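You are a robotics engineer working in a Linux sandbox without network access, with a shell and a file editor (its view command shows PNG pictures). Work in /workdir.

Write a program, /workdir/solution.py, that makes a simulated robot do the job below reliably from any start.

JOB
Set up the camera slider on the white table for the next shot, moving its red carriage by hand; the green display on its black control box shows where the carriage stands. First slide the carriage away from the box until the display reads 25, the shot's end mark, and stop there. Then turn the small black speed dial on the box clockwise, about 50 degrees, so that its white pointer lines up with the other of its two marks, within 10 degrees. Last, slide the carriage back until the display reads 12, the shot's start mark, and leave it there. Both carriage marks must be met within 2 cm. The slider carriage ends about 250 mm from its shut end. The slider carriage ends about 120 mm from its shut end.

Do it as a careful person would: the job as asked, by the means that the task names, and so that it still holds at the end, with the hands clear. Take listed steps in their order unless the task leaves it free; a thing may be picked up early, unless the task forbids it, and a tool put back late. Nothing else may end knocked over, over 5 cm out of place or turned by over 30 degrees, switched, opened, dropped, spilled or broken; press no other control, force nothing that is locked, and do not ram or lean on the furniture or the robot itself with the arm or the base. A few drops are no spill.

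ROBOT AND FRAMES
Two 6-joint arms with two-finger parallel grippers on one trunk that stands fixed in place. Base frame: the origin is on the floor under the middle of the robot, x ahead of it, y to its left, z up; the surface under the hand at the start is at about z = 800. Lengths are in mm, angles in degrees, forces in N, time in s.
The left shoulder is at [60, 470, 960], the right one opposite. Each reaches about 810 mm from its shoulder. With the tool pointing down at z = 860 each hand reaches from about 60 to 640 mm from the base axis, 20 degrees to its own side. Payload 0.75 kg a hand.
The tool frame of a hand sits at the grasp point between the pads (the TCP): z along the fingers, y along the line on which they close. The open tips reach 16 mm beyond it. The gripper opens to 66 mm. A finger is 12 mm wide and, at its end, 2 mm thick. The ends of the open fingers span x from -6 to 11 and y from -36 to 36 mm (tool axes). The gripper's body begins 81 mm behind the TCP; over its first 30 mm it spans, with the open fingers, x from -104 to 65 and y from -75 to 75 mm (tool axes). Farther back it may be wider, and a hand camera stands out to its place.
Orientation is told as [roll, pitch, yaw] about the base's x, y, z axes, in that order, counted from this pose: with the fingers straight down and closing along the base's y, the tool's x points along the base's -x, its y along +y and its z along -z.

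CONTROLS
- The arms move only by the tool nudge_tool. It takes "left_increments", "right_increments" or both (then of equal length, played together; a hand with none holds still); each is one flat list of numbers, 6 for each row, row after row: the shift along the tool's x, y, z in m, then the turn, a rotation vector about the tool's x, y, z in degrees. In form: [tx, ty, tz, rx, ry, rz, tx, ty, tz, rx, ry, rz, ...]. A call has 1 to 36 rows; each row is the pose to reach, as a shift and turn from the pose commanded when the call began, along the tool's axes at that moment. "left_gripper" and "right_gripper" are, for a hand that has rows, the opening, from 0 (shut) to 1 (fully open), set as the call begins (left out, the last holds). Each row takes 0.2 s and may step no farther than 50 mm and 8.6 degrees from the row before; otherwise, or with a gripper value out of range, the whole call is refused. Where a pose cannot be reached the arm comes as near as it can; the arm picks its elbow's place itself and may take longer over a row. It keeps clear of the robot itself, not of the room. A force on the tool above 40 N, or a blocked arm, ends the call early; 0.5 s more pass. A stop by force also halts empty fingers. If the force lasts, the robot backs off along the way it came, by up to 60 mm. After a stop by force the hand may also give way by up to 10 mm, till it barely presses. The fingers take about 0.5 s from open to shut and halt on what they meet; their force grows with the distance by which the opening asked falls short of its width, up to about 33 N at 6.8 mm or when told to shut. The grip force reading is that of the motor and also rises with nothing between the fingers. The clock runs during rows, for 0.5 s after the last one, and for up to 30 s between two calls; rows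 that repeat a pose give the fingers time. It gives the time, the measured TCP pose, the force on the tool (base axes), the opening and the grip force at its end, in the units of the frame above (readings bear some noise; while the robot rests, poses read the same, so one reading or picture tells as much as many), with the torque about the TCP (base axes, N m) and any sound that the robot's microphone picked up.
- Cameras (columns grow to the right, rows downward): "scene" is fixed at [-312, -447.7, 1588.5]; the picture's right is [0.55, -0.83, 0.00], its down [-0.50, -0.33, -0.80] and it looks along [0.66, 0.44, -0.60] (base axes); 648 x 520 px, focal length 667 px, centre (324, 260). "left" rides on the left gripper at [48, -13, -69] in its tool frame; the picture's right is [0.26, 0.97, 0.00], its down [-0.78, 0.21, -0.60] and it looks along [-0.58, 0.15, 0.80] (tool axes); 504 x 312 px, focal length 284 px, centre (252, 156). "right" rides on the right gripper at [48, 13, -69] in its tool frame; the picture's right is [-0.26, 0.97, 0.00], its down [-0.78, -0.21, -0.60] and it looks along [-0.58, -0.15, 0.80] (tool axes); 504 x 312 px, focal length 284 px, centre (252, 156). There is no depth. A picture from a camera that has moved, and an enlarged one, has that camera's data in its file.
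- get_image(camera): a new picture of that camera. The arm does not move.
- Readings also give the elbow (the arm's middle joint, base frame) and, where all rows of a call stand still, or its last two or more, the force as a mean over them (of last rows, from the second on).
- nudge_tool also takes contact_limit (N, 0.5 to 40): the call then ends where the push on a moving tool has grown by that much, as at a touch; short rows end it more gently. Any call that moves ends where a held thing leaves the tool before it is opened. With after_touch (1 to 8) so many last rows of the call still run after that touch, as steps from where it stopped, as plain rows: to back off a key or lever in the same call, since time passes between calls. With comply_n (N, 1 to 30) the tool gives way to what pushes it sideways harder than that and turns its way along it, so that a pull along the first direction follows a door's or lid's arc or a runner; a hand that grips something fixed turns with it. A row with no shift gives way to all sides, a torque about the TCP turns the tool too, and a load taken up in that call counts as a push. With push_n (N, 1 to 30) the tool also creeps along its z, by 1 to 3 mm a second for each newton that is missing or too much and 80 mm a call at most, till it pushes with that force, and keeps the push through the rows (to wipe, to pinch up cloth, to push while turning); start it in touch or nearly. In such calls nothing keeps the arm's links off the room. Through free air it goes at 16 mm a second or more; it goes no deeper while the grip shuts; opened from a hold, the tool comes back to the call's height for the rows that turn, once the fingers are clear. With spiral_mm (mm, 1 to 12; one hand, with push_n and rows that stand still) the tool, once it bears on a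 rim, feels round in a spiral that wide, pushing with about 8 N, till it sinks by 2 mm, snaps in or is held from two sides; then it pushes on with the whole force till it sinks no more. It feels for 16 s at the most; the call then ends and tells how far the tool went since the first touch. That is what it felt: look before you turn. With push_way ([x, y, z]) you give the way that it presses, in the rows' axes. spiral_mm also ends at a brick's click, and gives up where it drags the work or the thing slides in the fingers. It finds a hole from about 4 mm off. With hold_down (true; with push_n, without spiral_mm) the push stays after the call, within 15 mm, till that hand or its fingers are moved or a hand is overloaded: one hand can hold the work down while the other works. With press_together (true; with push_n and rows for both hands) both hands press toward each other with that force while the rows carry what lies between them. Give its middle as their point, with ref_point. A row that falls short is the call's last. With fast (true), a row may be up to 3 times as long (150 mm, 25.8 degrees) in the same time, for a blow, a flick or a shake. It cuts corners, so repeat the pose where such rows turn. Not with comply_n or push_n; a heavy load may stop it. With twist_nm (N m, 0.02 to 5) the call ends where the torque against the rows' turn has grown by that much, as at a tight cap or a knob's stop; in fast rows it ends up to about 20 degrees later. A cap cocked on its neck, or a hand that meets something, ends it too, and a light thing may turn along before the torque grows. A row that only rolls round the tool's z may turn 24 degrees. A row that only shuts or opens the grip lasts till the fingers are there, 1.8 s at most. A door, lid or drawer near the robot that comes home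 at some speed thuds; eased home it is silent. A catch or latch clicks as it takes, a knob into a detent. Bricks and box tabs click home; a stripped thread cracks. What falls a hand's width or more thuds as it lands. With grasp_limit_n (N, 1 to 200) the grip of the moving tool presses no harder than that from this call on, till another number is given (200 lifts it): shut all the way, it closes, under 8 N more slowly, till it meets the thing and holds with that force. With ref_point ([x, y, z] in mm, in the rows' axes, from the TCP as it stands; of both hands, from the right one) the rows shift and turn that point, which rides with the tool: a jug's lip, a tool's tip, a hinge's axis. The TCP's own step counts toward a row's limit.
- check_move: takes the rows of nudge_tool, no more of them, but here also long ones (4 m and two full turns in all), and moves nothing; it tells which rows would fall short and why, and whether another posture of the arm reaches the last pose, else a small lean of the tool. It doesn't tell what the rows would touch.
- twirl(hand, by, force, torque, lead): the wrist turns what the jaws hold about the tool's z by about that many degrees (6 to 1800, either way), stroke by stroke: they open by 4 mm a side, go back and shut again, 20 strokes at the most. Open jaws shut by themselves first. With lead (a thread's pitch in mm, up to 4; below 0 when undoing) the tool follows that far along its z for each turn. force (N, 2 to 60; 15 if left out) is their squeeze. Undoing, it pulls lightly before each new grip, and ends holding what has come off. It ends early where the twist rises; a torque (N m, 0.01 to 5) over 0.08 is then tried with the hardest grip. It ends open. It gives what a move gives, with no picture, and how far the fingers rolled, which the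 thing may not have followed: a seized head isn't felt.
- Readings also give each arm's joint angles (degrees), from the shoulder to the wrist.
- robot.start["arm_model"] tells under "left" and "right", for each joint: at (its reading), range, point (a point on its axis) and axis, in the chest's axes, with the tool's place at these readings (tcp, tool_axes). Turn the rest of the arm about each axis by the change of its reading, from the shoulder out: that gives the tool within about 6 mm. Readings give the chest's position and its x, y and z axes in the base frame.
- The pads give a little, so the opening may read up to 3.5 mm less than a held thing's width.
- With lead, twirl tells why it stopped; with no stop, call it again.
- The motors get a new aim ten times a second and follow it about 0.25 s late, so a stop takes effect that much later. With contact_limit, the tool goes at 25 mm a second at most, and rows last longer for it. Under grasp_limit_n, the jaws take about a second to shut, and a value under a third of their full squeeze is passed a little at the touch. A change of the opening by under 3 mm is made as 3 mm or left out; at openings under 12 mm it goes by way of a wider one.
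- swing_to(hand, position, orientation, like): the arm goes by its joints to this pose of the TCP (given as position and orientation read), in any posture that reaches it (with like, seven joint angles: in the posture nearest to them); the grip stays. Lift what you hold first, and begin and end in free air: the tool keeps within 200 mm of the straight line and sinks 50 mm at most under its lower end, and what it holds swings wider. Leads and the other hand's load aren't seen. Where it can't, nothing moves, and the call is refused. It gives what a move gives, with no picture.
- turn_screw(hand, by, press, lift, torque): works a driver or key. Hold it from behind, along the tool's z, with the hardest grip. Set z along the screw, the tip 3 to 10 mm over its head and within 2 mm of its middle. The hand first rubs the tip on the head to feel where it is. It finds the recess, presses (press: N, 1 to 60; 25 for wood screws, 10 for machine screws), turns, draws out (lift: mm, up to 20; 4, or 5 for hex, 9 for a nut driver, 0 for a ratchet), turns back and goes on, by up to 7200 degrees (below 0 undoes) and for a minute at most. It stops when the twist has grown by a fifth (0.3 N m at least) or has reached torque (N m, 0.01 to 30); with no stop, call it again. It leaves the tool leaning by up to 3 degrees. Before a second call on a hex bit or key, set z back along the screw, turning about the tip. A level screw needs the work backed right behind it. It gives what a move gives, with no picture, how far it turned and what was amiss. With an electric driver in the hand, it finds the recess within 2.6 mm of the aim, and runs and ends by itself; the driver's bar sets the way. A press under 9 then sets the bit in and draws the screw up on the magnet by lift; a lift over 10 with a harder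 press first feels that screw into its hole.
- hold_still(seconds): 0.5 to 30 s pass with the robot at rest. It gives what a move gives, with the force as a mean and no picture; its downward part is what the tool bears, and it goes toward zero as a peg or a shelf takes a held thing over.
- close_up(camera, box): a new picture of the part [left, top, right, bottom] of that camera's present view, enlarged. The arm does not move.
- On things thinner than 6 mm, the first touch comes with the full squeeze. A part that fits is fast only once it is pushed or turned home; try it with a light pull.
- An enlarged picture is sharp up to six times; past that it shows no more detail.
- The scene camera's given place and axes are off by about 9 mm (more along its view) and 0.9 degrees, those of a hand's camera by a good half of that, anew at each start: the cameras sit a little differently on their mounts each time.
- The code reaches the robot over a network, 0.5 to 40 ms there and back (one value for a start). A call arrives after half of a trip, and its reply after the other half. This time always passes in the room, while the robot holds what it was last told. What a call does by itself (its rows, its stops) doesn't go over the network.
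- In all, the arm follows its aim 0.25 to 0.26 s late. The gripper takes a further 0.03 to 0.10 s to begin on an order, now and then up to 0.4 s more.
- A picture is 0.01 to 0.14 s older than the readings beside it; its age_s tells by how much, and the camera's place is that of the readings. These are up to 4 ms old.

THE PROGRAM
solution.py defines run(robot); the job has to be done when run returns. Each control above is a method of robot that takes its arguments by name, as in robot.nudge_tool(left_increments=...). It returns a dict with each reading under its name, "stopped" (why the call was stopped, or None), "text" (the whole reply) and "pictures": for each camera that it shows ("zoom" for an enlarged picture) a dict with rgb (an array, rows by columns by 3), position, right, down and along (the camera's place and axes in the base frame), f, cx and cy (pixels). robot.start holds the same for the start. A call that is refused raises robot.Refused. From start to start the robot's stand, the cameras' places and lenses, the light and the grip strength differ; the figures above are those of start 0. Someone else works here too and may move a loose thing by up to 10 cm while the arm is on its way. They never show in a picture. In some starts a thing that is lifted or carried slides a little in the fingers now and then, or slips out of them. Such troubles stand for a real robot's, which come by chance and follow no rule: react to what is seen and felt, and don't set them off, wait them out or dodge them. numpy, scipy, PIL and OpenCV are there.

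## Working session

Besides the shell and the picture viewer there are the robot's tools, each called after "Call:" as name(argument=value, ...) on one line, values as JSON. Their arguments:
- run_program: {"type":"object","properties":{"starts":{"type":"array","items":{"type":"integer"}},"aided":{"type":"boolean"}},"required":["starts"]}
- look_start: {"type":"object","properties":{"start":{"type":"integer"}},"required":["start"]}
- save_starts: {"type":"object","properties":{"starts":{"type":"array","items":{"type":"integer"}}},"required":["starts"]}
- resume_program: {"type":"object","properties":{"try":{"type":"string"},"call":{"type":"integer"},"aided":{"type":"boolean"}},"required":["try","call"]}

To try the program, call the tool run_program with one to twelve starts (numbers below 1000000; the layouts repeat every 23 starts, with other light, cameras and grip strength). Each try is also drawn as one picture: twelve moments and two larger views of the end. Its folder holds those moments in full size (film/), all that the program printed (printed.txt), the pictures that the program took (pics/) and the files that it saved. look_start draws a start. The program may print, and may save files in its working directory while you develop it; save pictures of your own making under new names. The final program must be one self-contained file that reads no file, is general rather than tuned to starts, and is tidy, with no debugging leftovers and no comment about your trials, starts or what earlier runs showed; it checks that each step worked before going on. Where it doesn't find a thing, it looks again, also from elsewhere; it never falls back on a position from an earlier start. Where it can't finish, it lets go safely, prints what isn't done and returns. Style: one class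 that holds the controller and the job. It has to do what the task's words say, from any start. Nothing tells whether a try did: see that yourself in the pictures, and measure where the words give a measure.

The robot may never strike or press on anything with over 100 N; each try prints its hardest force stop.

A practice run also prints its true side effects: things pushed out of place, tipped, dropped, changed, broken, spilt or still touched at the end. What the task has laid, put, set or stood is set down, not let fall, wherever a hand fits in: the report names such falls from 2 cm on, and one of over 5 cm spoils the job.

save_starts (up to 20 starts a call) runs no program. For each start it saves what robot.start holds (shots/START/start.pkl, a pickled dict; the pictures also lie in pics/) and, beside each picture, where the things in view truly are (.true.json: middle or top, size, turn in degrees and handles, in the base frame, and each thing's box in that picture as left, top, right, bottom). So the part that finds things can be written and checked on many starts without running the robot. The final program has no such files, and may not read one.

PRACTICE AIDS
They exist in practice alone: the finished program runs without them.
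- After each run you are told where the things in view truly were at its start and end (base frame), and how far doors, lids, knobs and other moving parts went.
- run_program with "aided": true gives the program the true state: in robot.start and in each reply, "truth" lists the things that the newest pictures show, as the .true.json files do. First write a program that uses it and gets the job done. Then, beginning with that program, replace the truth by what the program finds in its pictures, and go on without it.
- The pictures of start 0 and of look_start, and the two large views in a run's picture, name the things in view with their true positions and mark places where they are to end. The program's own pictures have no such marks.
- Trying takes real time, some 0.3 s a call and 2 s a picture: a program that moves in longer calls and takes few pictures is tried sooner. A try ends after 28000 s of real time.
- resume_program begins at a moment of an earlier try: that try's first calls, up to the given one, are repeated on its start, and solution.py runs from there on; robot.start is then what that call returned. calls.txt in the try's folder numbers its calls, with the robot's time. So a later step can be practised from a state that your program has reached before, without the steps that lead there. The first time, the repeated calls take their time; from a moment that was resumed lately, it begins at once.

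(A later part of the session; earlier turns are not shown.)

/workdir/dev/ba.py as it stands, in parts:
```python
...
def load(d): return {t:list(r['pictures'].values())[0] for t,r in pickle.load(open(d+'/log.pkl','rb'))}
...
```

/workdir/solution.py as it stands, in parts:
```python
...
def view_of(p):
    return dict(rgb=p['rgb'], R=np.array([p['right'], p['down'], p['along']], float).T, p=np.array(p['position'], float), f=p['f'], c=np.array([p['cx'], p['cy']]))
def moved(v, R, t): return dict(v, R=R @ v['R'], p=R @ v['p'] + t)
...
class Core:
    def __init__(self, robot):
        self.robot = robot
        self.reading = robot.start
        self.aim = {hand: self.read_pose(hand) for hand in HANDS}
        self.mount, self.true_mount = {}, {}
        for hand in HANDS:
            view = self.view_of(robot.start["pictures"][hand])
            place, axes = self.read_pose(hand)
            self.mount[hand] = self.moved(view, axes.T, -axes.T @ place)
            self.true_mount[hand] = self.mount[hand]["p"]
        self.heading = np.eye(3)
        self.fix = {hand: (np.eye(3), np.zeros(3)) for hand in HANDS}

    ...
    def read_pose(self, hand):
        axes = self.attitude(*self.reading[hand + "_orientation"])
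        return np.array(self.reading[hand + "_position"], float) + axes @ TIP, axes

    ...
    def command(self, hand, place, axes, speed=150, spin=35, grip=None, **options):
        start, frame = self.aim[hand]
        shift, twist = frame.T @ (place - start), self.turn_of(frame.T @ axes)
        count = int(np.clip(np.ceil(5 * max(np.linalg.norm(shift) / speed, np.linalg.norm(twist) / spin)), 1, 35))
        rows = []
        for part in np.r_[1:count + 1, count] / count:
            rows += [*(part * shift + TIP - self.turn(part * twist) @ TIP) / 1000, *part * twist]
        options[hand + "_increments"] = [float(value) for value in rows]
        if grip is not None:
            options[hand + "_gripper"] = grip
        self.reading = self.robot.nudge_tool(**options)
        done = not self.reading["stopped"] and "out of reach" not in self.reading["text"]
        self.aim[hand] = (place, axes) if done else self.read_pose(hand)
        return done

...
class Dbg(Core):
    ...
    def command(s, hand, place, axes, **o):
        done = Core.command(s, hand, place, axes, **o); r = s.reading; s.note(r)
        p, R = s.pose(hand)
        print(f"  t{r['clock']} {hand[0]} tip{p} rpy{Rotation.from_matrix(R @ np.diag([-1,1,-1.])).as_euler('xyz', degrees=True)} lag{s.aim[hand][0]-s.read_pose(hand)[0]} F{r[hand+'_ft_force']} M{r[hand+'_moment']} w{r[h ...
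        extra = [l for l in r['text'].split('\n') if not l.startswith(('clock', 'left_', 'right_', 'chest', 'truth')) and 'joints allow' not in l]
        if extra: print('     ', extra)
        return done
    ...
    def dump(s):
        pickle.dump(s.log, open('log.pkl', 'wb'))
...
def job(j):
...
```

View /workdir/a.png

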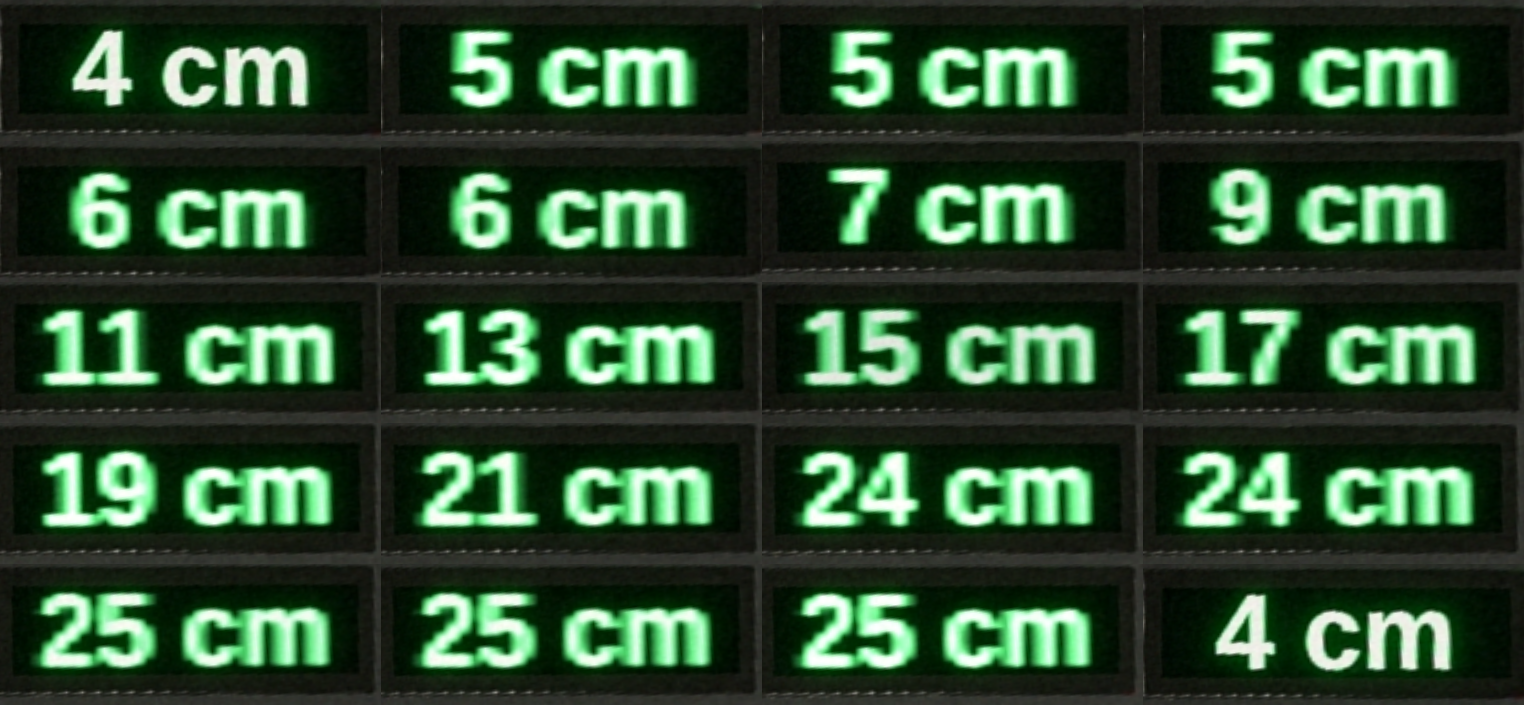

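```bash
cd /workdir; cat > dev/job.py <<'E'
"""Set up the camera slider: carriage to the end mark, speed dial to its other mark, carriage to the start mark.

Lengths are in mm and angles in degrees. Places are given in the slider's frame: its origin is where the
dial's axis meets the top of the control box, z is up, and the rails leave the box along -y. A hand's place
is the middle between its fingertips. The arms' readings are only roughly true, so each hand measures its own
pose against the keys and screws of the box before it touches anything.
"""
import cv2
import numpy as np
from scipy.optimize import least_squares
from scipy.spatial.transform import Rotation

END_MARK, START_MARK = 25, 12

# The slider.
KEYS = {"STOP": (-74.5, 0.1, 10), "B": (-74.7, 60.3, 10), "A": (-75.2, 115, 10)}
SCREWS = [(x, y, 1.5) for x in (-103, 33) for y in (-33, 143)]
DISPLAY = np.array([10.5, 95.5, 1])
DIAL_TOP = 24
DIAL_MARK = -25
CARRIAGE_HOME = -115
KEY_HEIGHT = 870
DIGITS = """
@@DIGITS@@
"""

# The hands.
HANDS = ("left", "right")
TIP = np.array([4.0, 0.0, 16.0])
TIP_TO_WRIST = 216
FINGER_OUTLINE = np.array([(12.9, 45, -25), (7.9, 34.5, 0), (7.9, 33, 0), (-2.1, 33, 0), (-10.3, 35, -25),
                           (-10.3, 83, -25)])

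# Pushing: the line that the shut fingertips follow, their lean, and their distance from the carriage's middle.
PUSH_X, PUSH_Z = -46, -12
PUSH_LEAN = 15
PUSH_REACH = 53.5

# Places to look from, with second choices: x, y, z, roll, pitch, yaw.
OVER_TABLE = {"left": [(-30, 60, 190, 0, -15, -25), (-30, 20, 190, 0, -25, -25), (-30, 120, 190, 0, -20, -45)],
              "right": [(30, -300, 190, 0, -10, 0), (0, -280, 190, 0, -15, 20), (60, -330, 190, 0, 0, -15)]}
BEHIND_BOX = [(-35, 230, 170, 0, 0, -100), (-65, 240, 210, 0, 0, -95), (-5, 240, 210, 0, 0, -105)]
OVER_BOX = [(-50, 0, 120, -15, 0, 88), (-70, 0, 170, -20, 0, 80), (-30, 0, 170, -20, 0, 85)]
OVER_RAILS = [(-65, -170, 160, 0, 0, 90), (-95, -200, 200, 5, 0, 85), (-35, -200, 200, 5, 0, 90)]
DOWN_RAILS = [(-65, -420, 200, 10, 0, 90), (-65, -320, 200, 10, 0, 90)] + OVER_RAILS


class SliderJob:
    """The arms' controller, the camera measurements and the job."""

    def __init__(self, robot):
        self.robot = robot
        self.reading = robot.start
        self.aim = {hand: self.read_pose(hand) for hand in HANDS}
        self.mount = {}
        for hand in HANDS:
            place, axes = self.read_pose(hand)
            self.mount[hand] = self.moved(self.view_of(robot.start["pictures"][hand]), axes.T, -axes.T @ place)
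        self.lens = {hand: self.mount[hand]["p"] for hand in HANDS}
        self.heading = np.eye(3)
        self.fix = {hand: (np.eye(3), np.zeros(3)) for hand in HANDS}
        self.watching = False
        self.lowered = None

    # ---- The job

    def run(self):
        steps = [(f"sliding the carriage to {END_MARK}", lambda: self.slide_to(END_MARK)),
                 ("turning the speed dial to its other mark", self.set_dial),
                 (f"sliding the carriage back to {START_MARK}", lambda: self.slide_to(START_MARK))]
        try:
            self.find_slider()
            for hand in reversed(HANDS):
                self.calibrate(hand)
            while steps:
                steps[0][1]()
                steps.pop(0)
            print(f"Done: the dial is at its other mark and the display reads {START_MARK}.")
        except (RuntimeError, self.robot.Refused) as trouble:
            self.let_go()
            print(f"Stopped because {trouble}. Not done: {'; '.join(name for name, _ in steps)}.")

    def slide_to(self, mark):
        """Push the carriage until the display, read with the hands clear of it, shows the mark."""
        for _ in range(5):
            shown = self.read_display()
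            if shown == mark:
                return
            way = 1 if shown > mark else -1
            share = self.left_share(shown) if way < 0 else 0
            if share > 20:
                self.push_with_left(shown, min(share, 10 * (mark - shown) - 10))
            else:
                self.push_with_right(shown, mark, way)
        if self.read_display() != mark:
            raise RuntimeError(f"the carriage did not come to {mark}")

    def left_share(self, shown):
        """How far the carriage has to go before the pushing wrist is nearer to the right shoulder."""
        wrist = self.contact(shown, -1) - TIP_TO_WRIST * self.push_axes(-1)[:, 2]
        return (self.heading.T @ (wrist - self.fix["left"][1]))[1] - 5

    def push_with_left(self, shown, distance):
        self.look("left", OVER_BOX)
        self.lower_beside("left", shown, -1)
        self.advance("left", -1, distance)
        self.lift_from_carriage("left", -1)

    def push_with_right(self, shown, mark, way):
        self.look("right", OVER_RAILS if way < 0 else DOWN_RAILS)
        self.lower_beside("right", shown, way)
        for _ in range(25):
            shown = self.read_display()
            if abs(self.pose("right")[0][1] - self.contact(shown, way)[1]) > 18:
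                break
            to_go = way * (shown - mark)
            if to_go == 0:
                self.advance("right", way, 2.5)
            if to_go <= 0 or not self.advance("right", way, np.clip(10 * to_go - 12, 4, 75)):
                break
        self.lift_from_carriage("right", way)

    @staticmethod
    def contact(shown, way):
        """Where the fingertips meet the red plate's side, to push it along y in the given way."""
        return np.array([PUSH_X, CARRIAGE_HOME - 10 * shown - way * PUSH_REACH, PUSH_Z])

    def push_axes(self, way):
        """The hand leans away from the camera on the carriage, and back to spare the arm's reach."""
        return self.attitude(way * PUSH_LEAN, -22 if way < 0 else -8)

    def lower_beside(self, hand, shown, way):
        axes = self.push_axes(way)
        place = self.contact(shown, way) - (0, way * 17, 0)
        self.go(hand, place + (0, -way * 5, 115), self.turn([-way * 10, 0, 0]) @ axes, grip=0)
        self.lowered = hand
        self.go(hand, place + (0, 0, 30), axes, speed=70)
        if not (self.settle(hand, place + (0, 0, 30), axes, (3, 3, 8)) and self.settle(hand, place, axes, 3)
                and self.advance(hand, way, 17, stride=4.5)):
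            raise RuntimeError("the fingers did not get beside the carriage")

    def advance(self, hand, way, distance, stride=25):
        """Move along the rails; where the joints' friction takes the fingers off their line, mend that first."""
        axes = self.push_axes(way)
        start = self.pose(hand)[0][1]
        for y in np.linspace(start, start + way * distance, int(np.ceil(distance / stride)) + 1)[1:]:
            place = np.array([PUSH_X, y, PUSH_Z])
            if not (self.step(hand, place, axes) and self.settle(hand, place, axes, (4, 12, 3.5))):
                return False
        return True

    def lift_from_carriage(self, hand, way):
        place, axes = self.pose(hand)
        self.step(hand, place + (0, -way * 18, 40), axes, speed=60)
        self.go(hand, place + (0, -way * 20, 150), self.turn([-way * 10, 0, 0]) @ axes)
        self.lowered = None

    def set_dial(self):
        """Turn the dial until its pointer, seen with the fingers off it, is at the other mark."""
        for _ in range(4):
            error = DIAL_MARK - self.read_pointer()
            if abs(error) < 5:
                return
            self.turn_dial(error)
        if abs(DIAL_MARK - self.read_pointer()) > 8:
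            raise RuntimeError("the dial's pointer did not come to its mark")

    def turn_dial(self, angle):
        axes = self.attitude(yaw=88)
        above, grasp = np.array([0, 0, DIAL_TOP + 20.0]), np.array([0, 0, 8.0])
        self.go("left", above, axes, speed=80)
        self.settle("left", above, axes, (3, 3, 8))
        self.sight("left")
        self.lowered = "left"
        if not (self.settle("left", above - (0, 0, 10), axes, (1.5, 1.5, 5))
                and self.settle("left", grasp, axes, (2, 1.5, 2.5))):
            raise RuntimeError("the fingers did not get around the dial")
        self.set_grip("left", 0, grasp_limit_n=18)
        if 15 < self.reading["left_grip_width"] < 32:
            place, frame = self.aim["left"]
            self.command("left", place, frame @ self.turn([0, 0, -angle]), spin=25)
        self.set_grip("left", 1)
        self.step("left", above + (0, 0, 15), self.pose("left")[1], speed=60)
        self.lowered = None

    def let_go(self):
        """Open the fingers and lift the hand that is down at the slider."""
        hand = self.lowered
        if hand is None:
            return
        try:
            if self.reading[hand + "_grip_width"] > 5:
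                self.set_grip(hand, 1)
            place, axes = self.pose(hand)
            self.step(hand, place - 120 * axes[:, 2], axes, speed=60)
        except self.robot.Refused as refusal:
            print(f"The {hand} hand could not be lifted: {refusal}")

    # ---- Looking

    def find_slider(self):
        """Set the slider's frame roughly, from the fixed camera or else from the hands' cameras."""
        for spread in (None, 420, 300, 180):
            for hand, side in zip(HANDS, (1, -1)) if spread else ():
                self.go(hand, (260, side * spread, KEY_HEIGHT + 230), self.attitude(yaw=-side * 40), grip=1)
            for camera in ("scene",) + HANDS:
                keys = self.find_keys(self.picture(camera), KEY_HEIGHT)
                if keys is not None and np.linalg.norm(keys[0, :2]) < 600:
                    self.heading, offset = self.frame_of(keys)
                    self.fix = {hand: (self.heading, offset) for hand in HANDS}
                    return
        raise RuntimeError("the control box was not found")

    def calibrate(self, hand):
        """Find where the hand's camera sits on the gripper, from the open fingertips against the table."""
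        brightest = 0
        for pose in OVER_TABLE[hand]:
            self.go(hand, pose[:3], self.attitude(*pose[3:]), grip=1)
            brightest = np.maximum(brightest, self.picture(hand)["rgb"].mean(2)).astype(np.float32)
            view = self.mount[hand]
            for reach in (50, 5, 3):
                ends, pixels, scores = zip(*(self.find_finger(view, brightest, side, reach) for side in (-1, 1)))
                best = least_squares(lambda p: (self.project(dict(view, p=p), ends) - pixels).ravel(), view["p"])
                view = dict(view, p=best.x)
            if min(scores) > .93 and np.abs(best.fun).max() < 4:
                self.lens[hand] = best.x
                return
        raise RuntimeError(f"the {hand} camera did not see its fingertips")

    def look(self, hand, poses, measure=lambda view: view):
        """Go from pose to pose until the hand's camera makes out the box and the measurement on it."""
        for pose in poses:
            self.go(hand, pose[:3], self.attitude(*pose[3:]), grip=1)
            view = self.sight(hand)
            result = None if view is None else measure(view)
            if result is not None:
                return result
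        raise RuntimeError(f"the {hand} camera could not make out the control box")

    def sight(self, hand):
        """Correct the hand's pose from the box's landmarks; give the sharpest view that showed them."""
        view = None
        for around in (None, SCREWS):
            read = self.picture(hand, around)
            guess = self.placed(hand, read)
            found = self.fit_box(guess, guess) or self.search_box(guess)
            if found:
                view = found
                twist = view["R"] @ read["R"].T
                self.fix[hand] = twist, np.zeros(3)
                self.fix[hand] = twist, view["p"] - self.placed(hand, read)["p"]
        return view

    def read_display(self):
        """The number on the display, seen by the left hand from behind the box."""
        corners = DISPLAY + [(x, y, 0) for x in (-20, 20) for y in (-45, 45)]

        def read(_=None):
            return self.number_in(self.placed("left", self.picture("left", corners)))

        shown = read() if self.watching else None
        if shown is None:
            shown = self.look("left", BEHIND_BOX, read)
            self.watching = True
        return shown

    def read_pointer(self):
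        corners = [(x, y, DIAL_TOP) for x in (-30, 30) for y in (-30, 30)]
        return self.look("left", OVER_BOX, lambda _: self.pointer_in(self.placed("left", self.picture("left", corners))))

    def picture(self, camera, around=None):
        """A new view in the base frame; for a hand's camera, enlarged around points of the slider if given."""
        if around is None:
            reply = self.robot.get_image(camera=camera)
        else:
            place, axes = self.pose(camera)
            mount = self.mount[camera]
            pixels = self.project(self.moved(dict(mount, p=self.lens[camera]), axes, place), around)
            size = np.array(mount["rgb"].shape[1::-1])
            span = size * np.clip(((np.ptp(pixels, axis=0) + 30) / size).max(), 1 / 6, 1)
            corner = np.clip((pixels.min(0) + pixels.max(0) - span) / 2, 0, size - span)
            reply = self.robot.close_up(camera=camera, box=[int(edge) for edge in (*corner, *corner + span)])
        return self.view_of(next(iter(reply["pictures"].values())))

    def placed(self, hand, view):
        """A hand camera's view, taken from the base frame into the slider's frame."""
        axes = view["R"] @ self.mount[hand]["R"].T
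        place = view["p"] - axes @ self.mount[hand]["p"]
        twist, offset = self.fix[hand]
        return dict(view, R=twist @ view["R"], p=self.heading @ place + offset + twist @ axes @ self.lens[hand])

    # ---- Finding things in pictures

    def find_keys(self, view, height):
        """The middles of the red key and the two white keys in line with it, on the plane at this height."""
        red, green, blue = np.moveaxis(view["rgb"].astype(np.float32), -1, 0)
        mask = ((red > 1.7 * np.maximum(green, blue)) & (red > 45)).astype(np.uint8)
        outlines, _ = cv2.findContours(cv2.morphologyEx(mask, cv2.MORPH_CLOSE, np.ones((3, 3))),
                                       cv2.RETR_EXTERNAL, cv2.CHAIN_APPROX_SIMPLE)
        probes = np.array([(0, 60), (0, 115), (0, 30), (0, 87.5), (30, 60), (30, 115), (30, 0)])
        layouts = np.array([scale * probes @ self.turn([0, 0, angle])[:2, :2]
                            for angle in range(0, 360, 2) for scale in (.86, .93, 1, 1.07, 1.14)])
        cells = np.rint(170 - layouts).astype(int)
        best, keys = 1.3, None
        for outline in outlines:
            if cv2.contourArea(outline) < 16:
                continue
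            middle, size, _ = cv2.minAreaRect(self.on_plane(view, outline[:, 0] + .5, height)[:, :2].astype(np.float32))
            if min(size) < 15 or max(size) > 55:
                continue
            image, points = self.top_view(view, (*middle, height), 170, 170, 1)
            white = cv2.blur(image.min(-1), (9, 9))[cells[..., 0], cells[..., 1]]
            light, dark = white[:, :2].min(1), white[:, 2:].max(1)
            k = np.argmax(light / (dark + 10))
            blobs = [points[blob].mean(0) for blob in self.islands(image.min(-1) > (light[k] + dark[k]) / 2)
                     if 350 < blob.sum() < 1600]
            pair = [blob for i, j in cells[k, :2] for blob in blobs if np.linalg.norm(blob - points[i, j]) < 14]
            if len(pair) == 2 and light[k] / (dark[k] + 10) > best:
                best, keys = light[k] / (dark[k] + 10), np.array([(*middle, height), *pair])
        return keys

    def frame_of(self, keys):
        """The turn and shift that take the found keys to their places in the slider's frame."""
        line = keys[2] - keys[0]
        rotation = self.turn([0, 0, np.degrees(np.arctan2(line[0], line[1]))])
        return rotation, KEYS["STOP"] - rotation @ keys[0]

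    def search_box(self, guess):
        """Like fit_box, where the view's pose is too uncertain to look up the landmarks directly."""
        keys = self.find_keys(guess, KEYS["STOP"][2])
        if keys is None:
            return None
        start = self.moved(guess, *self.frame_of(keys))
        view = self.fit_view(start, list(KEYS.values()), self.project(guess, keys), [1.5] * 3)
        return self.fit_box(view, start)

    def fit_box(self, view, prior):
        """The view with its pose fitted to the keys' legends and the screws, or None if too few agree."""
        for reach in (9, 5, 3):
            marks = [(KEYS[name], self.find_legend(view, name), .7) for name in KEYS]
            marks += [(screw, self.find_screw(view, screw, reach), .3) for screw in SCREWS]
            marks = [(place, self.project(view, seen), spread) for place, seen, spread in marks if seen is not None]
            if len(marks) < 3:
                return None
            places, pixels, spreads = map(np.array, zip(*marks))
            view = self.fit_view(prior, places, pixels, spreads)
        misses = np.linalg.norm(self.project(view, places) - pixels, axis=1)
        agreed = places[misses / view["f"] * np.linalg.norm(places - view["p"], axis=1) < 1]
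        return view if len(agreed) >= 4 and np.ptp(agreed[:, :2], axis=0).min() > 100 else None

    def fit_view(self, prior, places, pixels, spreads):
        def view(change):
            return dict(prior, p=prior["p"] + change[:3], R=self.turn(change[3:]) @ prior["R"])

        def misses(change):
            seen = (self.project(view(change), places) - pixels) / np.reshape(spreads, (-1, 1))
            return np.r_[seen.ravel(), change[:3] / 20, change[3:] / 3]

        change = np.zeros(6)
        for _ in range(12):
            miss = misses(change)
            slopes = np.array([(misses(change + nudge) - miss) / .01 for nudge in .01 * np.eye(6)]).T
            weight = (1 + (miss / 2) ** 2) ** -.25
            change -= np.linalg.lstsq(slopes * weight[:, None], miss * weight, rcond=None)[0]
        return view(change)

    def find_screw(self, view, near, reach):
        """The middle of a small bright head on the dark box."""
        image, points = self.top_view(view, near, reach + 6, reach + 6, .4)
        grey = image.mean(-1)
        radius = np.hypot(*np.mgrid[-13:14, -13:14] * .4)
        core = cv2.filter2D(grey, -1, (radius < 1.6) / (radius < 1.6).sum())
        ring = ((radius > 4.2) & (radius < 5.2)).astype(np.uint8)
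        smooth = cv2.GaussianBlur(grey, (0, 0), 1.5)
        high, low = cv2.dilate(smooth, ring), cv2.erode(smooth, ring)
        contrast = ((core - high) / (high + 10) * (low > 3))[15:-15, 15:-15]
        if contrast.max() < .18:
            return None
        i, j = np.add(np.unravel_index(contrast.argmax(), contrast.shape), 15)
        window = np.s_[i - 13:i + 14, j - 13:j + 14]
        ground = np.median(grey[window][ring > 0])
        head = (grey[window] > ground + .4 * (core[i, j] - ground)) & (radius < 4.2)
        return points[window][head].mean(0) if 50 < head.sum() < 260 else None

    def find_legend(self, view, name):
        """The middle of the lettering on a key."""
        middle = KEYS[name]
        for _ in range(2):
            image, points = self.top_view(view, middle, *((6.5, 14) if name == "STOP" else (9, 11)), .25)
            ink = image[..., 1] if name == "STOP" else -image[..., 1]
            low, high = np.percentile(ink, (30, 97))
            if high - low < 25 or (image[..., 0] < 40).mean() > .3:
                return None
            weight = np.clip((ink - low) / (high - low) * 2 - .5, 0, 1)
            middle = (points * weight[..., None]).sum((0, 1)) / weight.sum()
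        return middle if np.r_[weight[0], weight[-1], weight[:, 0], weight[:, -1]].mean() < .1 else None

    def find_finger(self, view, image, side, reach):
        """A fingertip's place on the hand, its place in the picture, and how well its outline matches."""
        outline = FINGER_OUTLINE * (1, side, 1)
        end = outline[2:4].mean(0)
        middle = self.project(view, end)
        shape = np.full((176, 176), 255, np.uint8)
        cv2.fillPoly(shape, [np.rint((self.project(view, outline) - middle + 22) * 4 - .5).astype(np.int32)], 0)
        shape = cv2.resize(shape, (44, 44), interpolation=cv2.INTER_AREA).astype(np.float32)
        patch = cv2.getRectSubPix(image, (44 + 2 * reach,) * 2, tuple(middle - .5))
        _, score, _, at = cv2.minMaxLoc(cv2.matchTemplate(patch, shape, cv2.TM_CCOEFF_NORMED))
        return end, middle + at - reach, score

    def pointer_in(self, view):
        """The direction of the white stripe on the dial."""
        image, points = self.top_view(view, (0, 0, DIAL_TOP), 14, 14, .2)
        grey = cv2.morphologyEx(image.mean(-1), cv2.MORPH_OPEN, cv2.getStructuringElement(cv2.MORPH_ELLIPSE, (5, 5)))
        for blob in self.islands(grey > (np.median(grey) + grey.max()) / 2):
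            stripe = points[blob][:, :2]
            middle = stripe.mean(0)
            if 175 < len(stripe) < 750 and 4 < np.linalg.norm(middle) < 8.5:
                along = np.linalg.svd(stripe - middle, full_matrices=False)[2][0]
                if abs(along @ middle) > .9 * np.linalg.norm(middle):
                    return np.degrees(np.arctan2(*(along * np.sign(along @ middle))[::-1]))
        return None

    def number_in(self, view):
        """The one or two digits ahead of the display's "cm", or None if they are not clear."""
        font = np.array([[" .+#".index(mark) for mark in row.strip("|")] for row in DIGITS.strip().splitlines()])
        glyphs = [cv2.resize(font[:, 9 * k:9 * k + 8].astype(np.float32), None, fx=3, fy=3) for k in range(10)]

        def digit(y):
            cell = self.top_view(view, DISPLAY + (0, y, 0), 10, 7.5, .5)[0][..., 1]
            cell = cv2.GaussianBlur(cell, (0, 0), 1.2)
            scores = [cv2.matchTemplate(cell, glyph, cv2.TM_CCOEFF_NORMED).max() for glyph in glyphs]
            return int(np.argmax(scores)), max(scores)

        (single, alone), (tens, first), (units, second) = digit(17.5), digit(23.3), digit(11.7)
        number, score = (single, alone) if alone > min(first, second) else (10 * tens + units, min(first, second))
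        return number if score > .8 else None

    def top_view(self, view, middle, half_x, half_y, step):
        """A level patch as if seen from straight above, +x up and +y left, and the place of each pixel."""
        x, y = np.meshgrid(np.arange(half_x, -half_x - 1e-6, -step), np.arange(half_y, -half_y - 1e-6, -step),
                           indexing="ij")
        points = np.stack([x, y, np.zeros_like(x)], -1) + middle
        pixels = (self.project(view, points) - .5).astype(np.float32)
        return cv2.remap(view["rgb"], pixels[..., 0], pixels[..., 1], cv2.INTER_LINEAR).astype(np.float32), points

    @staticmethod
    def islands(mask):
        count, labels = cv2.connectedComponents(mask.astype(np.uint8))
        rim = set(np.r_[labels[0], labels[-1], labels[:, 0], labels[:, -1]])
        return (labels == label for label in range(1, count) if label not in rim)

    # ---- Moving the arms

    def read_pose(self, hand):
        axes = self.attitude(*self.reading[hand + "_orientation"])
        return np.array(self.reading[hand + "_position"], float) + axes @ TIP, axes

    def pose(self, hand):
        """The hand's corrected place and axes in the slider's frame."""
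        place, axes = self.read_pose(hand)
        twist, offset = self.fix[hand]
        return self.heading @ place + offset, twist @ axes

    def go(self, hand, place, axes, **options):
        """Travel through free air; wide turns are made in two halves, by way of the wrist's middle."""
        twist, offset = self.fix[hand]
        place, axes = self.heading.T @ (np.asarray(place, float) - offset), twist.T @ axes
        start, frame = self.aim[hand]
        yaws = [np.degrees(np.arctan2(-each[0, 1], each[1, 1])) for each in (frame, axes)]
        if abs(yaws[1] - yaws[0]) > 140:
            self.command(hand, (start + place) / 2, self.attitude(yaw=np.mean(yaws)), **options)
        if not (self.command(hand, place, axes, **options) or self.command(hand, place, axes, speed=50)):
            raise RuntimeError(f"the {hand} arm was held up on its way")

    def step(self, hand, place, axes, speed=40):
        """Shift the command by what the hand is still short of the pose, which makes up for the arm's lag."""
        now, facing = self.pose(hand)
        aim, frame = self.aim[hand]
        return self.command(hand, aim + self.heading.T @ (place - now), frame @ facing.T @ axes, speed=speed)

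    def settle(self, hand, place, axes, tolerance):
        for _ in range(20):
            if np.all(np.abs(self.pose(hand)[0] - place) < tolerance):
                return True
            if not self.step(hand, place, axes):
                break
        return False

    def set_grip(self, hand, opening, **options):
        self.command(hand, *self.aim[hand], grip=opening, rest=7, **options)

    def command(self, hand, place, axes, speed=150, spin=38, grip=None, rest=1, **options):
        """Command a straight move in the base frame, as the arm reads it; False if it ended early."""
        start, frame = self.aim[hand]
        shift, twist = frame.T @ (place - start), self.turn_of(frame.T @ axes)
        seconds = max(np.linalg.norm(shift) / speed, np.linalg.norm(twist) / spin)
        count = int(np.clip(np.ceil(5 * seconds), 1, 36 - rest))
        rows = [np.r_[(part * shift + TIP - self.turn(part * twist) @ TIP) / 1000, part * twist]
                for part in np.minimum(np.arange(1, count + rest + 1) / count, 1)]
        options[hand + "_increments"] = np.ravel(rows).tolist()
        if grip is not None:
            options[hand + "_gripper"] = grip
        self.watching = self.watching and hand != "left"
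        self.reading = self.robot.nudge_tool(**options)
        done = not self.reading["stopped"] and "out of reach" not in self.reading["text"]
        self.aim[hand] = (place, axes) if done else self.read_pose(hand)
        return done

    # ---- Geometry

    @staticmethod
    def turn(vector):
        return Rotation.from_rotvec(vector, degrees=True).as_matrix()

    @staticmethod
    def turn_of(matrix):
        return Rotation.from_matrix(matrix).as_rotvec(degrees=True)

    @staticmethod
    def attitude(roll=0, pitch=0, yaw=0):
        """The axes of a tool that points down and is then turned as the robot's readings tell it."""
        return Rotation.from_euler("xyz", [roll, pitch, yaw], degrees=True).as_matrix() @ np.diag([-1, 1, -1])

    @staticmethod
    def view_of(picture):
        """A picture with its camera's place p, axes R, focal length f and centre c."""
        return dict(rgb=picture["rgb"], p=np.array(picture["position"], float), f=picture["f"],
                    R=np.array([picture["right"], picture["down"], picture["along"]], float).T,
                    c=np.array([picture["cx"], picture["cy"]], float))

    @staticmethod
    def moved(view, rotation, shift):
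        return dict(view, R=rotation @ view["R"], p=rotation @ view["p"] + shift)

    @staticmethod
    def project(view, points):
        local = (np.asarray(points, float) - view["p"]) @ view["R"]
        return view["c"] + view["f"] * local[..., :2] / np.maximum(local[..., 2:], 1e-3)

    @staticmethod
    def on_plane(view, pixels, height):
        rays = np.c_[(pixels - view["c"]) / view["f"], np.ones(len(pixels))] @ view["R"].T
        return view["p"] + rays * (height - view["p"][2]) / np.minimum(rays[:, 2:], -1e-6)


def run(robot):
    SliderJob(robot).run()
E
python - <<'E'
s=open('/workdir/dev/job.py').read()
s=s.replace("self.go(hand, pose[:3], self.attitude(*pose[3:]), grip=1)","self.visit(hand, pose)")
s=s.replace('''    def step(self, hand, place, axes, speed=40):''','''    def visit(self, hand, pose):
        x, y, z, roll, pitch, yaw = pose
        self.go(hand, (x, y, z), self.turn([roll, pitch, 0]) @ self.attitude(yaw=yaw), grip=1)

    def step(self, hand, place, axes, speed=40):''')
s=s.replace("# Places to look from, with second choices: x, y, z, roll, pitch, yaw.","# Places to look from, with second choices: x, y, z, the hand's tilt about x and y, and its yaw.")
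open('/workdir/dev/job.py','w').write(s)
E
cat > dev/dbg.py <<'E'


import pickle
np.set_printoptions(precision=1, suppress=True, linewidth=220)
class Dbg(SliderJob):
    def __init__(s, robot):
        SliderJob.__init__(s, robot); s.log = []; s.now = {}; s.fmax = 0
    def note(s, r):
        t = r.get('truth') or []
        if isinstance(t, dict): t = t.get('things', [])
        for x in t:
            if 'now' in x and 'slider' in x['name'] and 'key' not in x['name']: s.now[x['name'][-4:]] = x['now']
    def who(s):
        import inspect
        return '<'.join(f.function for f in inspect.stack(0)[2:8] if f.function not in ('<lambda>', 'run', 'command', 'go', '<module>', '_run_code', '_run_module_code', 'run_path'))
    def command(s, hand, place, axes, **o):
        done = SliderJob.command(s, hand, place, axes, **o); r = s.reading; s.note(r)
        p, R = s.pose(hand); F = np.linalg.norm(r[hand+'_ft_force']); s.fmax = max(s.fmax, F)
        print(f"  t{r['clock']} {hand[0]} {p} {Rotation.from_matrix(R @ np.diag([-1,1,-1.])).as_euler('xyz', degrees=True)} lag{s.aim[hand][0]-s.read_pose(hand)[0]} F{F:.0f} Mz{r[hand+'_moment'][2]} el{r[hand+'_joint angles'][3]:.0f} w{r[hand+'_grip_width']} g{r[hand+'_gripper_force']} {list(s.now.values())} {s.who()[:40]}", '' if done else 'NOT DONE ' + str(r['stopped']))
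        extra = [l for l in r['text'].split('\n') if not l.startswith(('clock', 'left_', 'right_', 'chest', 'truth')) and 'joints allow' not in l]
        if extra: print('     EXTRA', extra)
        return done
    def picture(s, camera, around=None):
        v = SliderJob.picture(s, camera, around)
        s.log.append(dict(who=s.who(), cam=camera, read=v, guess=s.placed(camera, v) if camera in HANDS else v, now=dict(s.now), zoom=around is not None, lens=dict(s.lens), clock=s.reading['clock']))
        return v
    def calibrate(s, hand):
        SliderJob.calibrate(s, hand); print('CAL', hand, s.lens[hand] - s.mount[hand]['p'])
    def fit_box(s, view, prior):
        out = SliderJob.fit_box(s, view, prior)
        if out is None: print('     fit_box none', len(s.log) - 1, s.who()[:30])
        return out
    def sight(s, hand):
        d = s.pose(hand)[0]; v = SliderJob.sight(s, hand)
        print('SIGHT', hand, v is not None, 'E', s.turn_of(s.fix[hand][0]), 'd', s.fix[hand][1], 'change', s.pose(hand)[0] - d); return v
    def number_in(s, view):
        n = SliderJob.number_in(s, view); print('NUMBER', n, s.now.get('iage')); return n
    def pointer_in(s, view):
        n = SliderJob.pointer_in(s, view); print('POINTER', n, s.now.get('dial')); return n
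def run(robot):
    j = Job(robot)
    try: j.run()
    finally: pickle.dump(j.log, open('log.pkl', 'wb')); print('FMAX', round(j.fmax, 1))
Job = Dbg
E
cat > dev/r10.py <<'E'
class Job(Dbg):
    def number_in(s, view): return int(np.floor(s.now['iage'] / 10 + .5))
    def advance(s, hand, way, distance, stride=25):
        return Dbg.advance(s, hand, way, min(distance, 10) if stride == 25 and hand == 'right' and way < 0 else distance, stride)
    def command(s, hand, place, axes, **o):
        if o.get('spin') == 25:
            R0 = s.aim[hand][1]; w = s.turn_of(R0.T @ axes); s.picture('left')
            for k in (.2, .4, .6, .8, .9, 1, 1.06, 1.12):
                d = Dbg.command(s, hand, place, R0 @ s.turn(k * w), **o); s.picture('left')
            return d
        return Dbg.command(s, hand, place, axes, **o)
E
cat dev/job.py dev/dbg.py dev/r10.py | sed 's/for _ in range(25):/for _ in range(45):/' > solution.py; python -c "import ast;ast.parse(open('solution.py').read())"
cat > dev/lm.py <<'E'
import sys,pickle,numpy as np
from PIL import Image, ImageDraw
out,cols,scale,expr=sys.argv[1],int(sys.argv[2]),float(sys.argv[3]),sys.argv[4]
ims=[]
for d in sys.argv[5:]:
    for k,e in enumerate(pickle.load(open(d+'/log.pkl','rb'))):
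        if eval(expr,dict(e,k=k)):
            i=Image.fromarray(e['read']['rgb']); i=i.resize((int(504*scale),int(504*scale*i.height/i.width)),Image.LANCZOS)
            ImageDraw.Draw(i).text((3,3),f"{d[-10:]} {k} {e['who'][:24]} {list(e['now'].values())}",fill=(255,255,0)); ims.append(i)
W=max(i.width for i in ims); H=max(i.height for i in ims)
m=Image.new('RGB',(W*cols,H*((len(ims)+cols-1)//cols)))
for k,i in enumerate(ims): m.paste(i,(W*(k%cols),H*(k//cols)))
m.save(out); print(len(ims),m.size)
E
```

```text
(no output)
```

Call:
run_program(starts=[0], aided=true)

```text
start 0: the program ran to its end; ended at 132 s after 148 calls; force stops 0; side effects: none; picture: runs/010_start0/film.png
truly, at the start (base frame, mm): slider carriage middle [329.0, -160.0, 870.0], slid to 40.0 (shut 0.0, open 600.0); camera slider speed dial middle [355.0, -5.0, 871.0], turned to 0.0 degrees (shut 0.0, open 50.0); camera slider stop key middle [280.0, -5.0, 867.0], slid to -0.0 (shut 0.0, open 3.0)
truly, at the end (base frame, mm): slider carriage middle [329.0, -239.0, 870.0], slid to 119.4 (shut 0.0, open 600.0); camera slider speed dial middle [355.0, -5.0, 871.0], turned to 50.0 degrees (shut 0.0, open 50.0); camera slider start end key middle [280.0, 110.0, 867.0], slid to -0.0 (shut 0.0, open 3.0); camera slider far end key middle [280.0, 55.0, 867.0], slid to -0.0 (shut 0.0, open 3.0); camera slider stop key middle [280.0, -5.0, 867.0], slid to -0.0 (shut 0.0, open 3.0)
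truly, parts that move: slider carriage slides from 0 (shut) to 600 (open) mm: 40 at the start, 40 to 251.7 on the way, 119.4 at the end; camera slider speed dial turns from 0 (shut) to 50 (open) degrees: 0 at the start, 0 to 50 on the way, 50 at the end; camera slider stop key slides from 0 (shut) to 3 (open) mm: -0 at the start, -0 to -0 on the way, -0 at the end; camera slider far end key slides from 0 (shut) to 3 (open) mm: -0 at the start, -0 to -0 on the way, -0 at the end; product turntable speed dial turns from 0 (shut) to 100 (open) degrees: 0 at the start, 0 to 0 on the way, 0 at the end; camera slider start end key slides from 0 (shut) to 3 (open) mm: -0 at the start, -0 to -0 on the way, -0 at the end
-46.1 -436.5  -12.1] [14.8 -8.1  0.1] lag[-2.8  0.7 -3.2] F8 Mz0.17 el144 w0.0 g24.6 [251.7, 50.0] step<settle<lower_beside<push_with_right 
  t114.2 r [ -46.8 -432.3  -13.4] [15.1 -7.6  0.3] lag[-2.   0.6 -1.8] F7 Mz0.23 el144 w0.0 g24.8 [251.7, 50.0] step<advance<advance<lower_beside<push_w 
  t115.2 r [ -45.7 -427.4  -13.6] [15.2 -7.7 -0.3] lag[-2.3 -0.  -0.2] F10 Mz0.09 el144 w0.0 g24.3 [251.7, 50.0] step<advance<advance<lower_beside<push_w 
  t116.1 r [ -47.  -423.1  -14.3] [14.9 -7.4  0.2] lag[-1.2 -0.7  2.1] F12 Mz0.08 el144 w0.0 g24.7 [251.7, 50.0] step<advance<advance<lower_beside<push_w 
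  t117.0 r [ -46.7 -420.5  -12.5] [14.9 -7.9 -0.1] lag[-0.5  0.3  2.6] F12 Mz0.23 el144 w0.0 g24.3 [251.7, 50.0] step<advance<advance<lower_beside<push_w 
  t118.6 r [ -46.7 -398.6  -12.2] [14.5 -8.   0.1] lag[0.2 3.4 2.9] F11 Mz0.22 el144 w0.0 g25.0 [234.1, 50.0] step<advance<advance<push_with_right<sli 
  t120.1 r [ -47.8 -371.8  -11.5] [14.8 -8.4  0.1] lag[2.  4.6 2.4] F11 Mz0.05 el144 w0.0 g24.6 [207.2, 50.0] step<advance<advance<push_with_right<sli 
  t121.6 r [ -48.5 -345.8  -11.4] [15.2 -7.8  0.1] lag[4.4 4.9 1.8] F16 Mz0.16 el143 w0.0 g25.4 [181.2, 50.0] step<advance<advance<push_with_right<sli 
  t123.2 r [ -47.3 -322.2  -11.8] [14.7 -7.4  0.1] lag[5.8 5.3 1.6] F18 Mz0.11 el141 w0.0 g25.1 [157.0, 50.0] step<advance<advance<push_with_right<sli 
  t124.7 r [ -45.4 -298.3  -12.4] [15.  -8.1  0.3] lag[5.1 5.7 2. ] F20 Mz0.26 el139 w0.0 g24.7 [132.6, 50.0] step<advance<advance<push_with_right<sli 
  t125.7 r [ -45.4 -295.   -12.4] [15. -8. -0.] lag[4.5 6.4 2.4] F19 Mz0.08 el139 w0.0 g24.5 [129.4, 50.0] step<advance<advance<push_with_right<sli 
  t126.7 r [ -45.5 -291.4  -12.4] [14.9 -8.  -0.2] lag[4.1 6.8 2.8] F17 Mz0.1 el139 w0.0 g24.5 [125.6, 50.0] step<advance<advance<push_with_right<sli 
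  t127.6 r [ -45.6 -288.3  -12.5] [14.8 -8.  -0.2] lag[3.7 7.7 3.3] F17 Mz0.07 el138 w0.0 g24.9 [122.7, 50.0] step<advance<advance<push_with_right<sli 
  t128.6 r [ -45.8 -285.5  -12. ] [14.9 -8.1  0.3] lag[3.4 7.4 3.4] F17 Mz0.06 el138 w0.0 g24.8 [119.8, 50.0] step<advance<advance<push_with_right<sli 
  t130.2 r [ -46.  -298.6   23.8] [15.1 -7.1  0.2] lag[3.7 2.5 7.5] F10 Mz-0.09 el136 w0.0 g24.6 [119.4, 50.0] step<lift_from_carriage<push_with_right< 
  t131.8 r [ -46.  -307.3  129.4] [ 4.5 -6.9  1.5] lag[0.2 1.8 8.6] F9 Mz0.02 el118 w0.0 g24.8 [119.4, 50.0] lift_from_carriage<push_with_right<slide 
Done: the dial is at its other mark and the display reads 12.
FMAX 31.9
```

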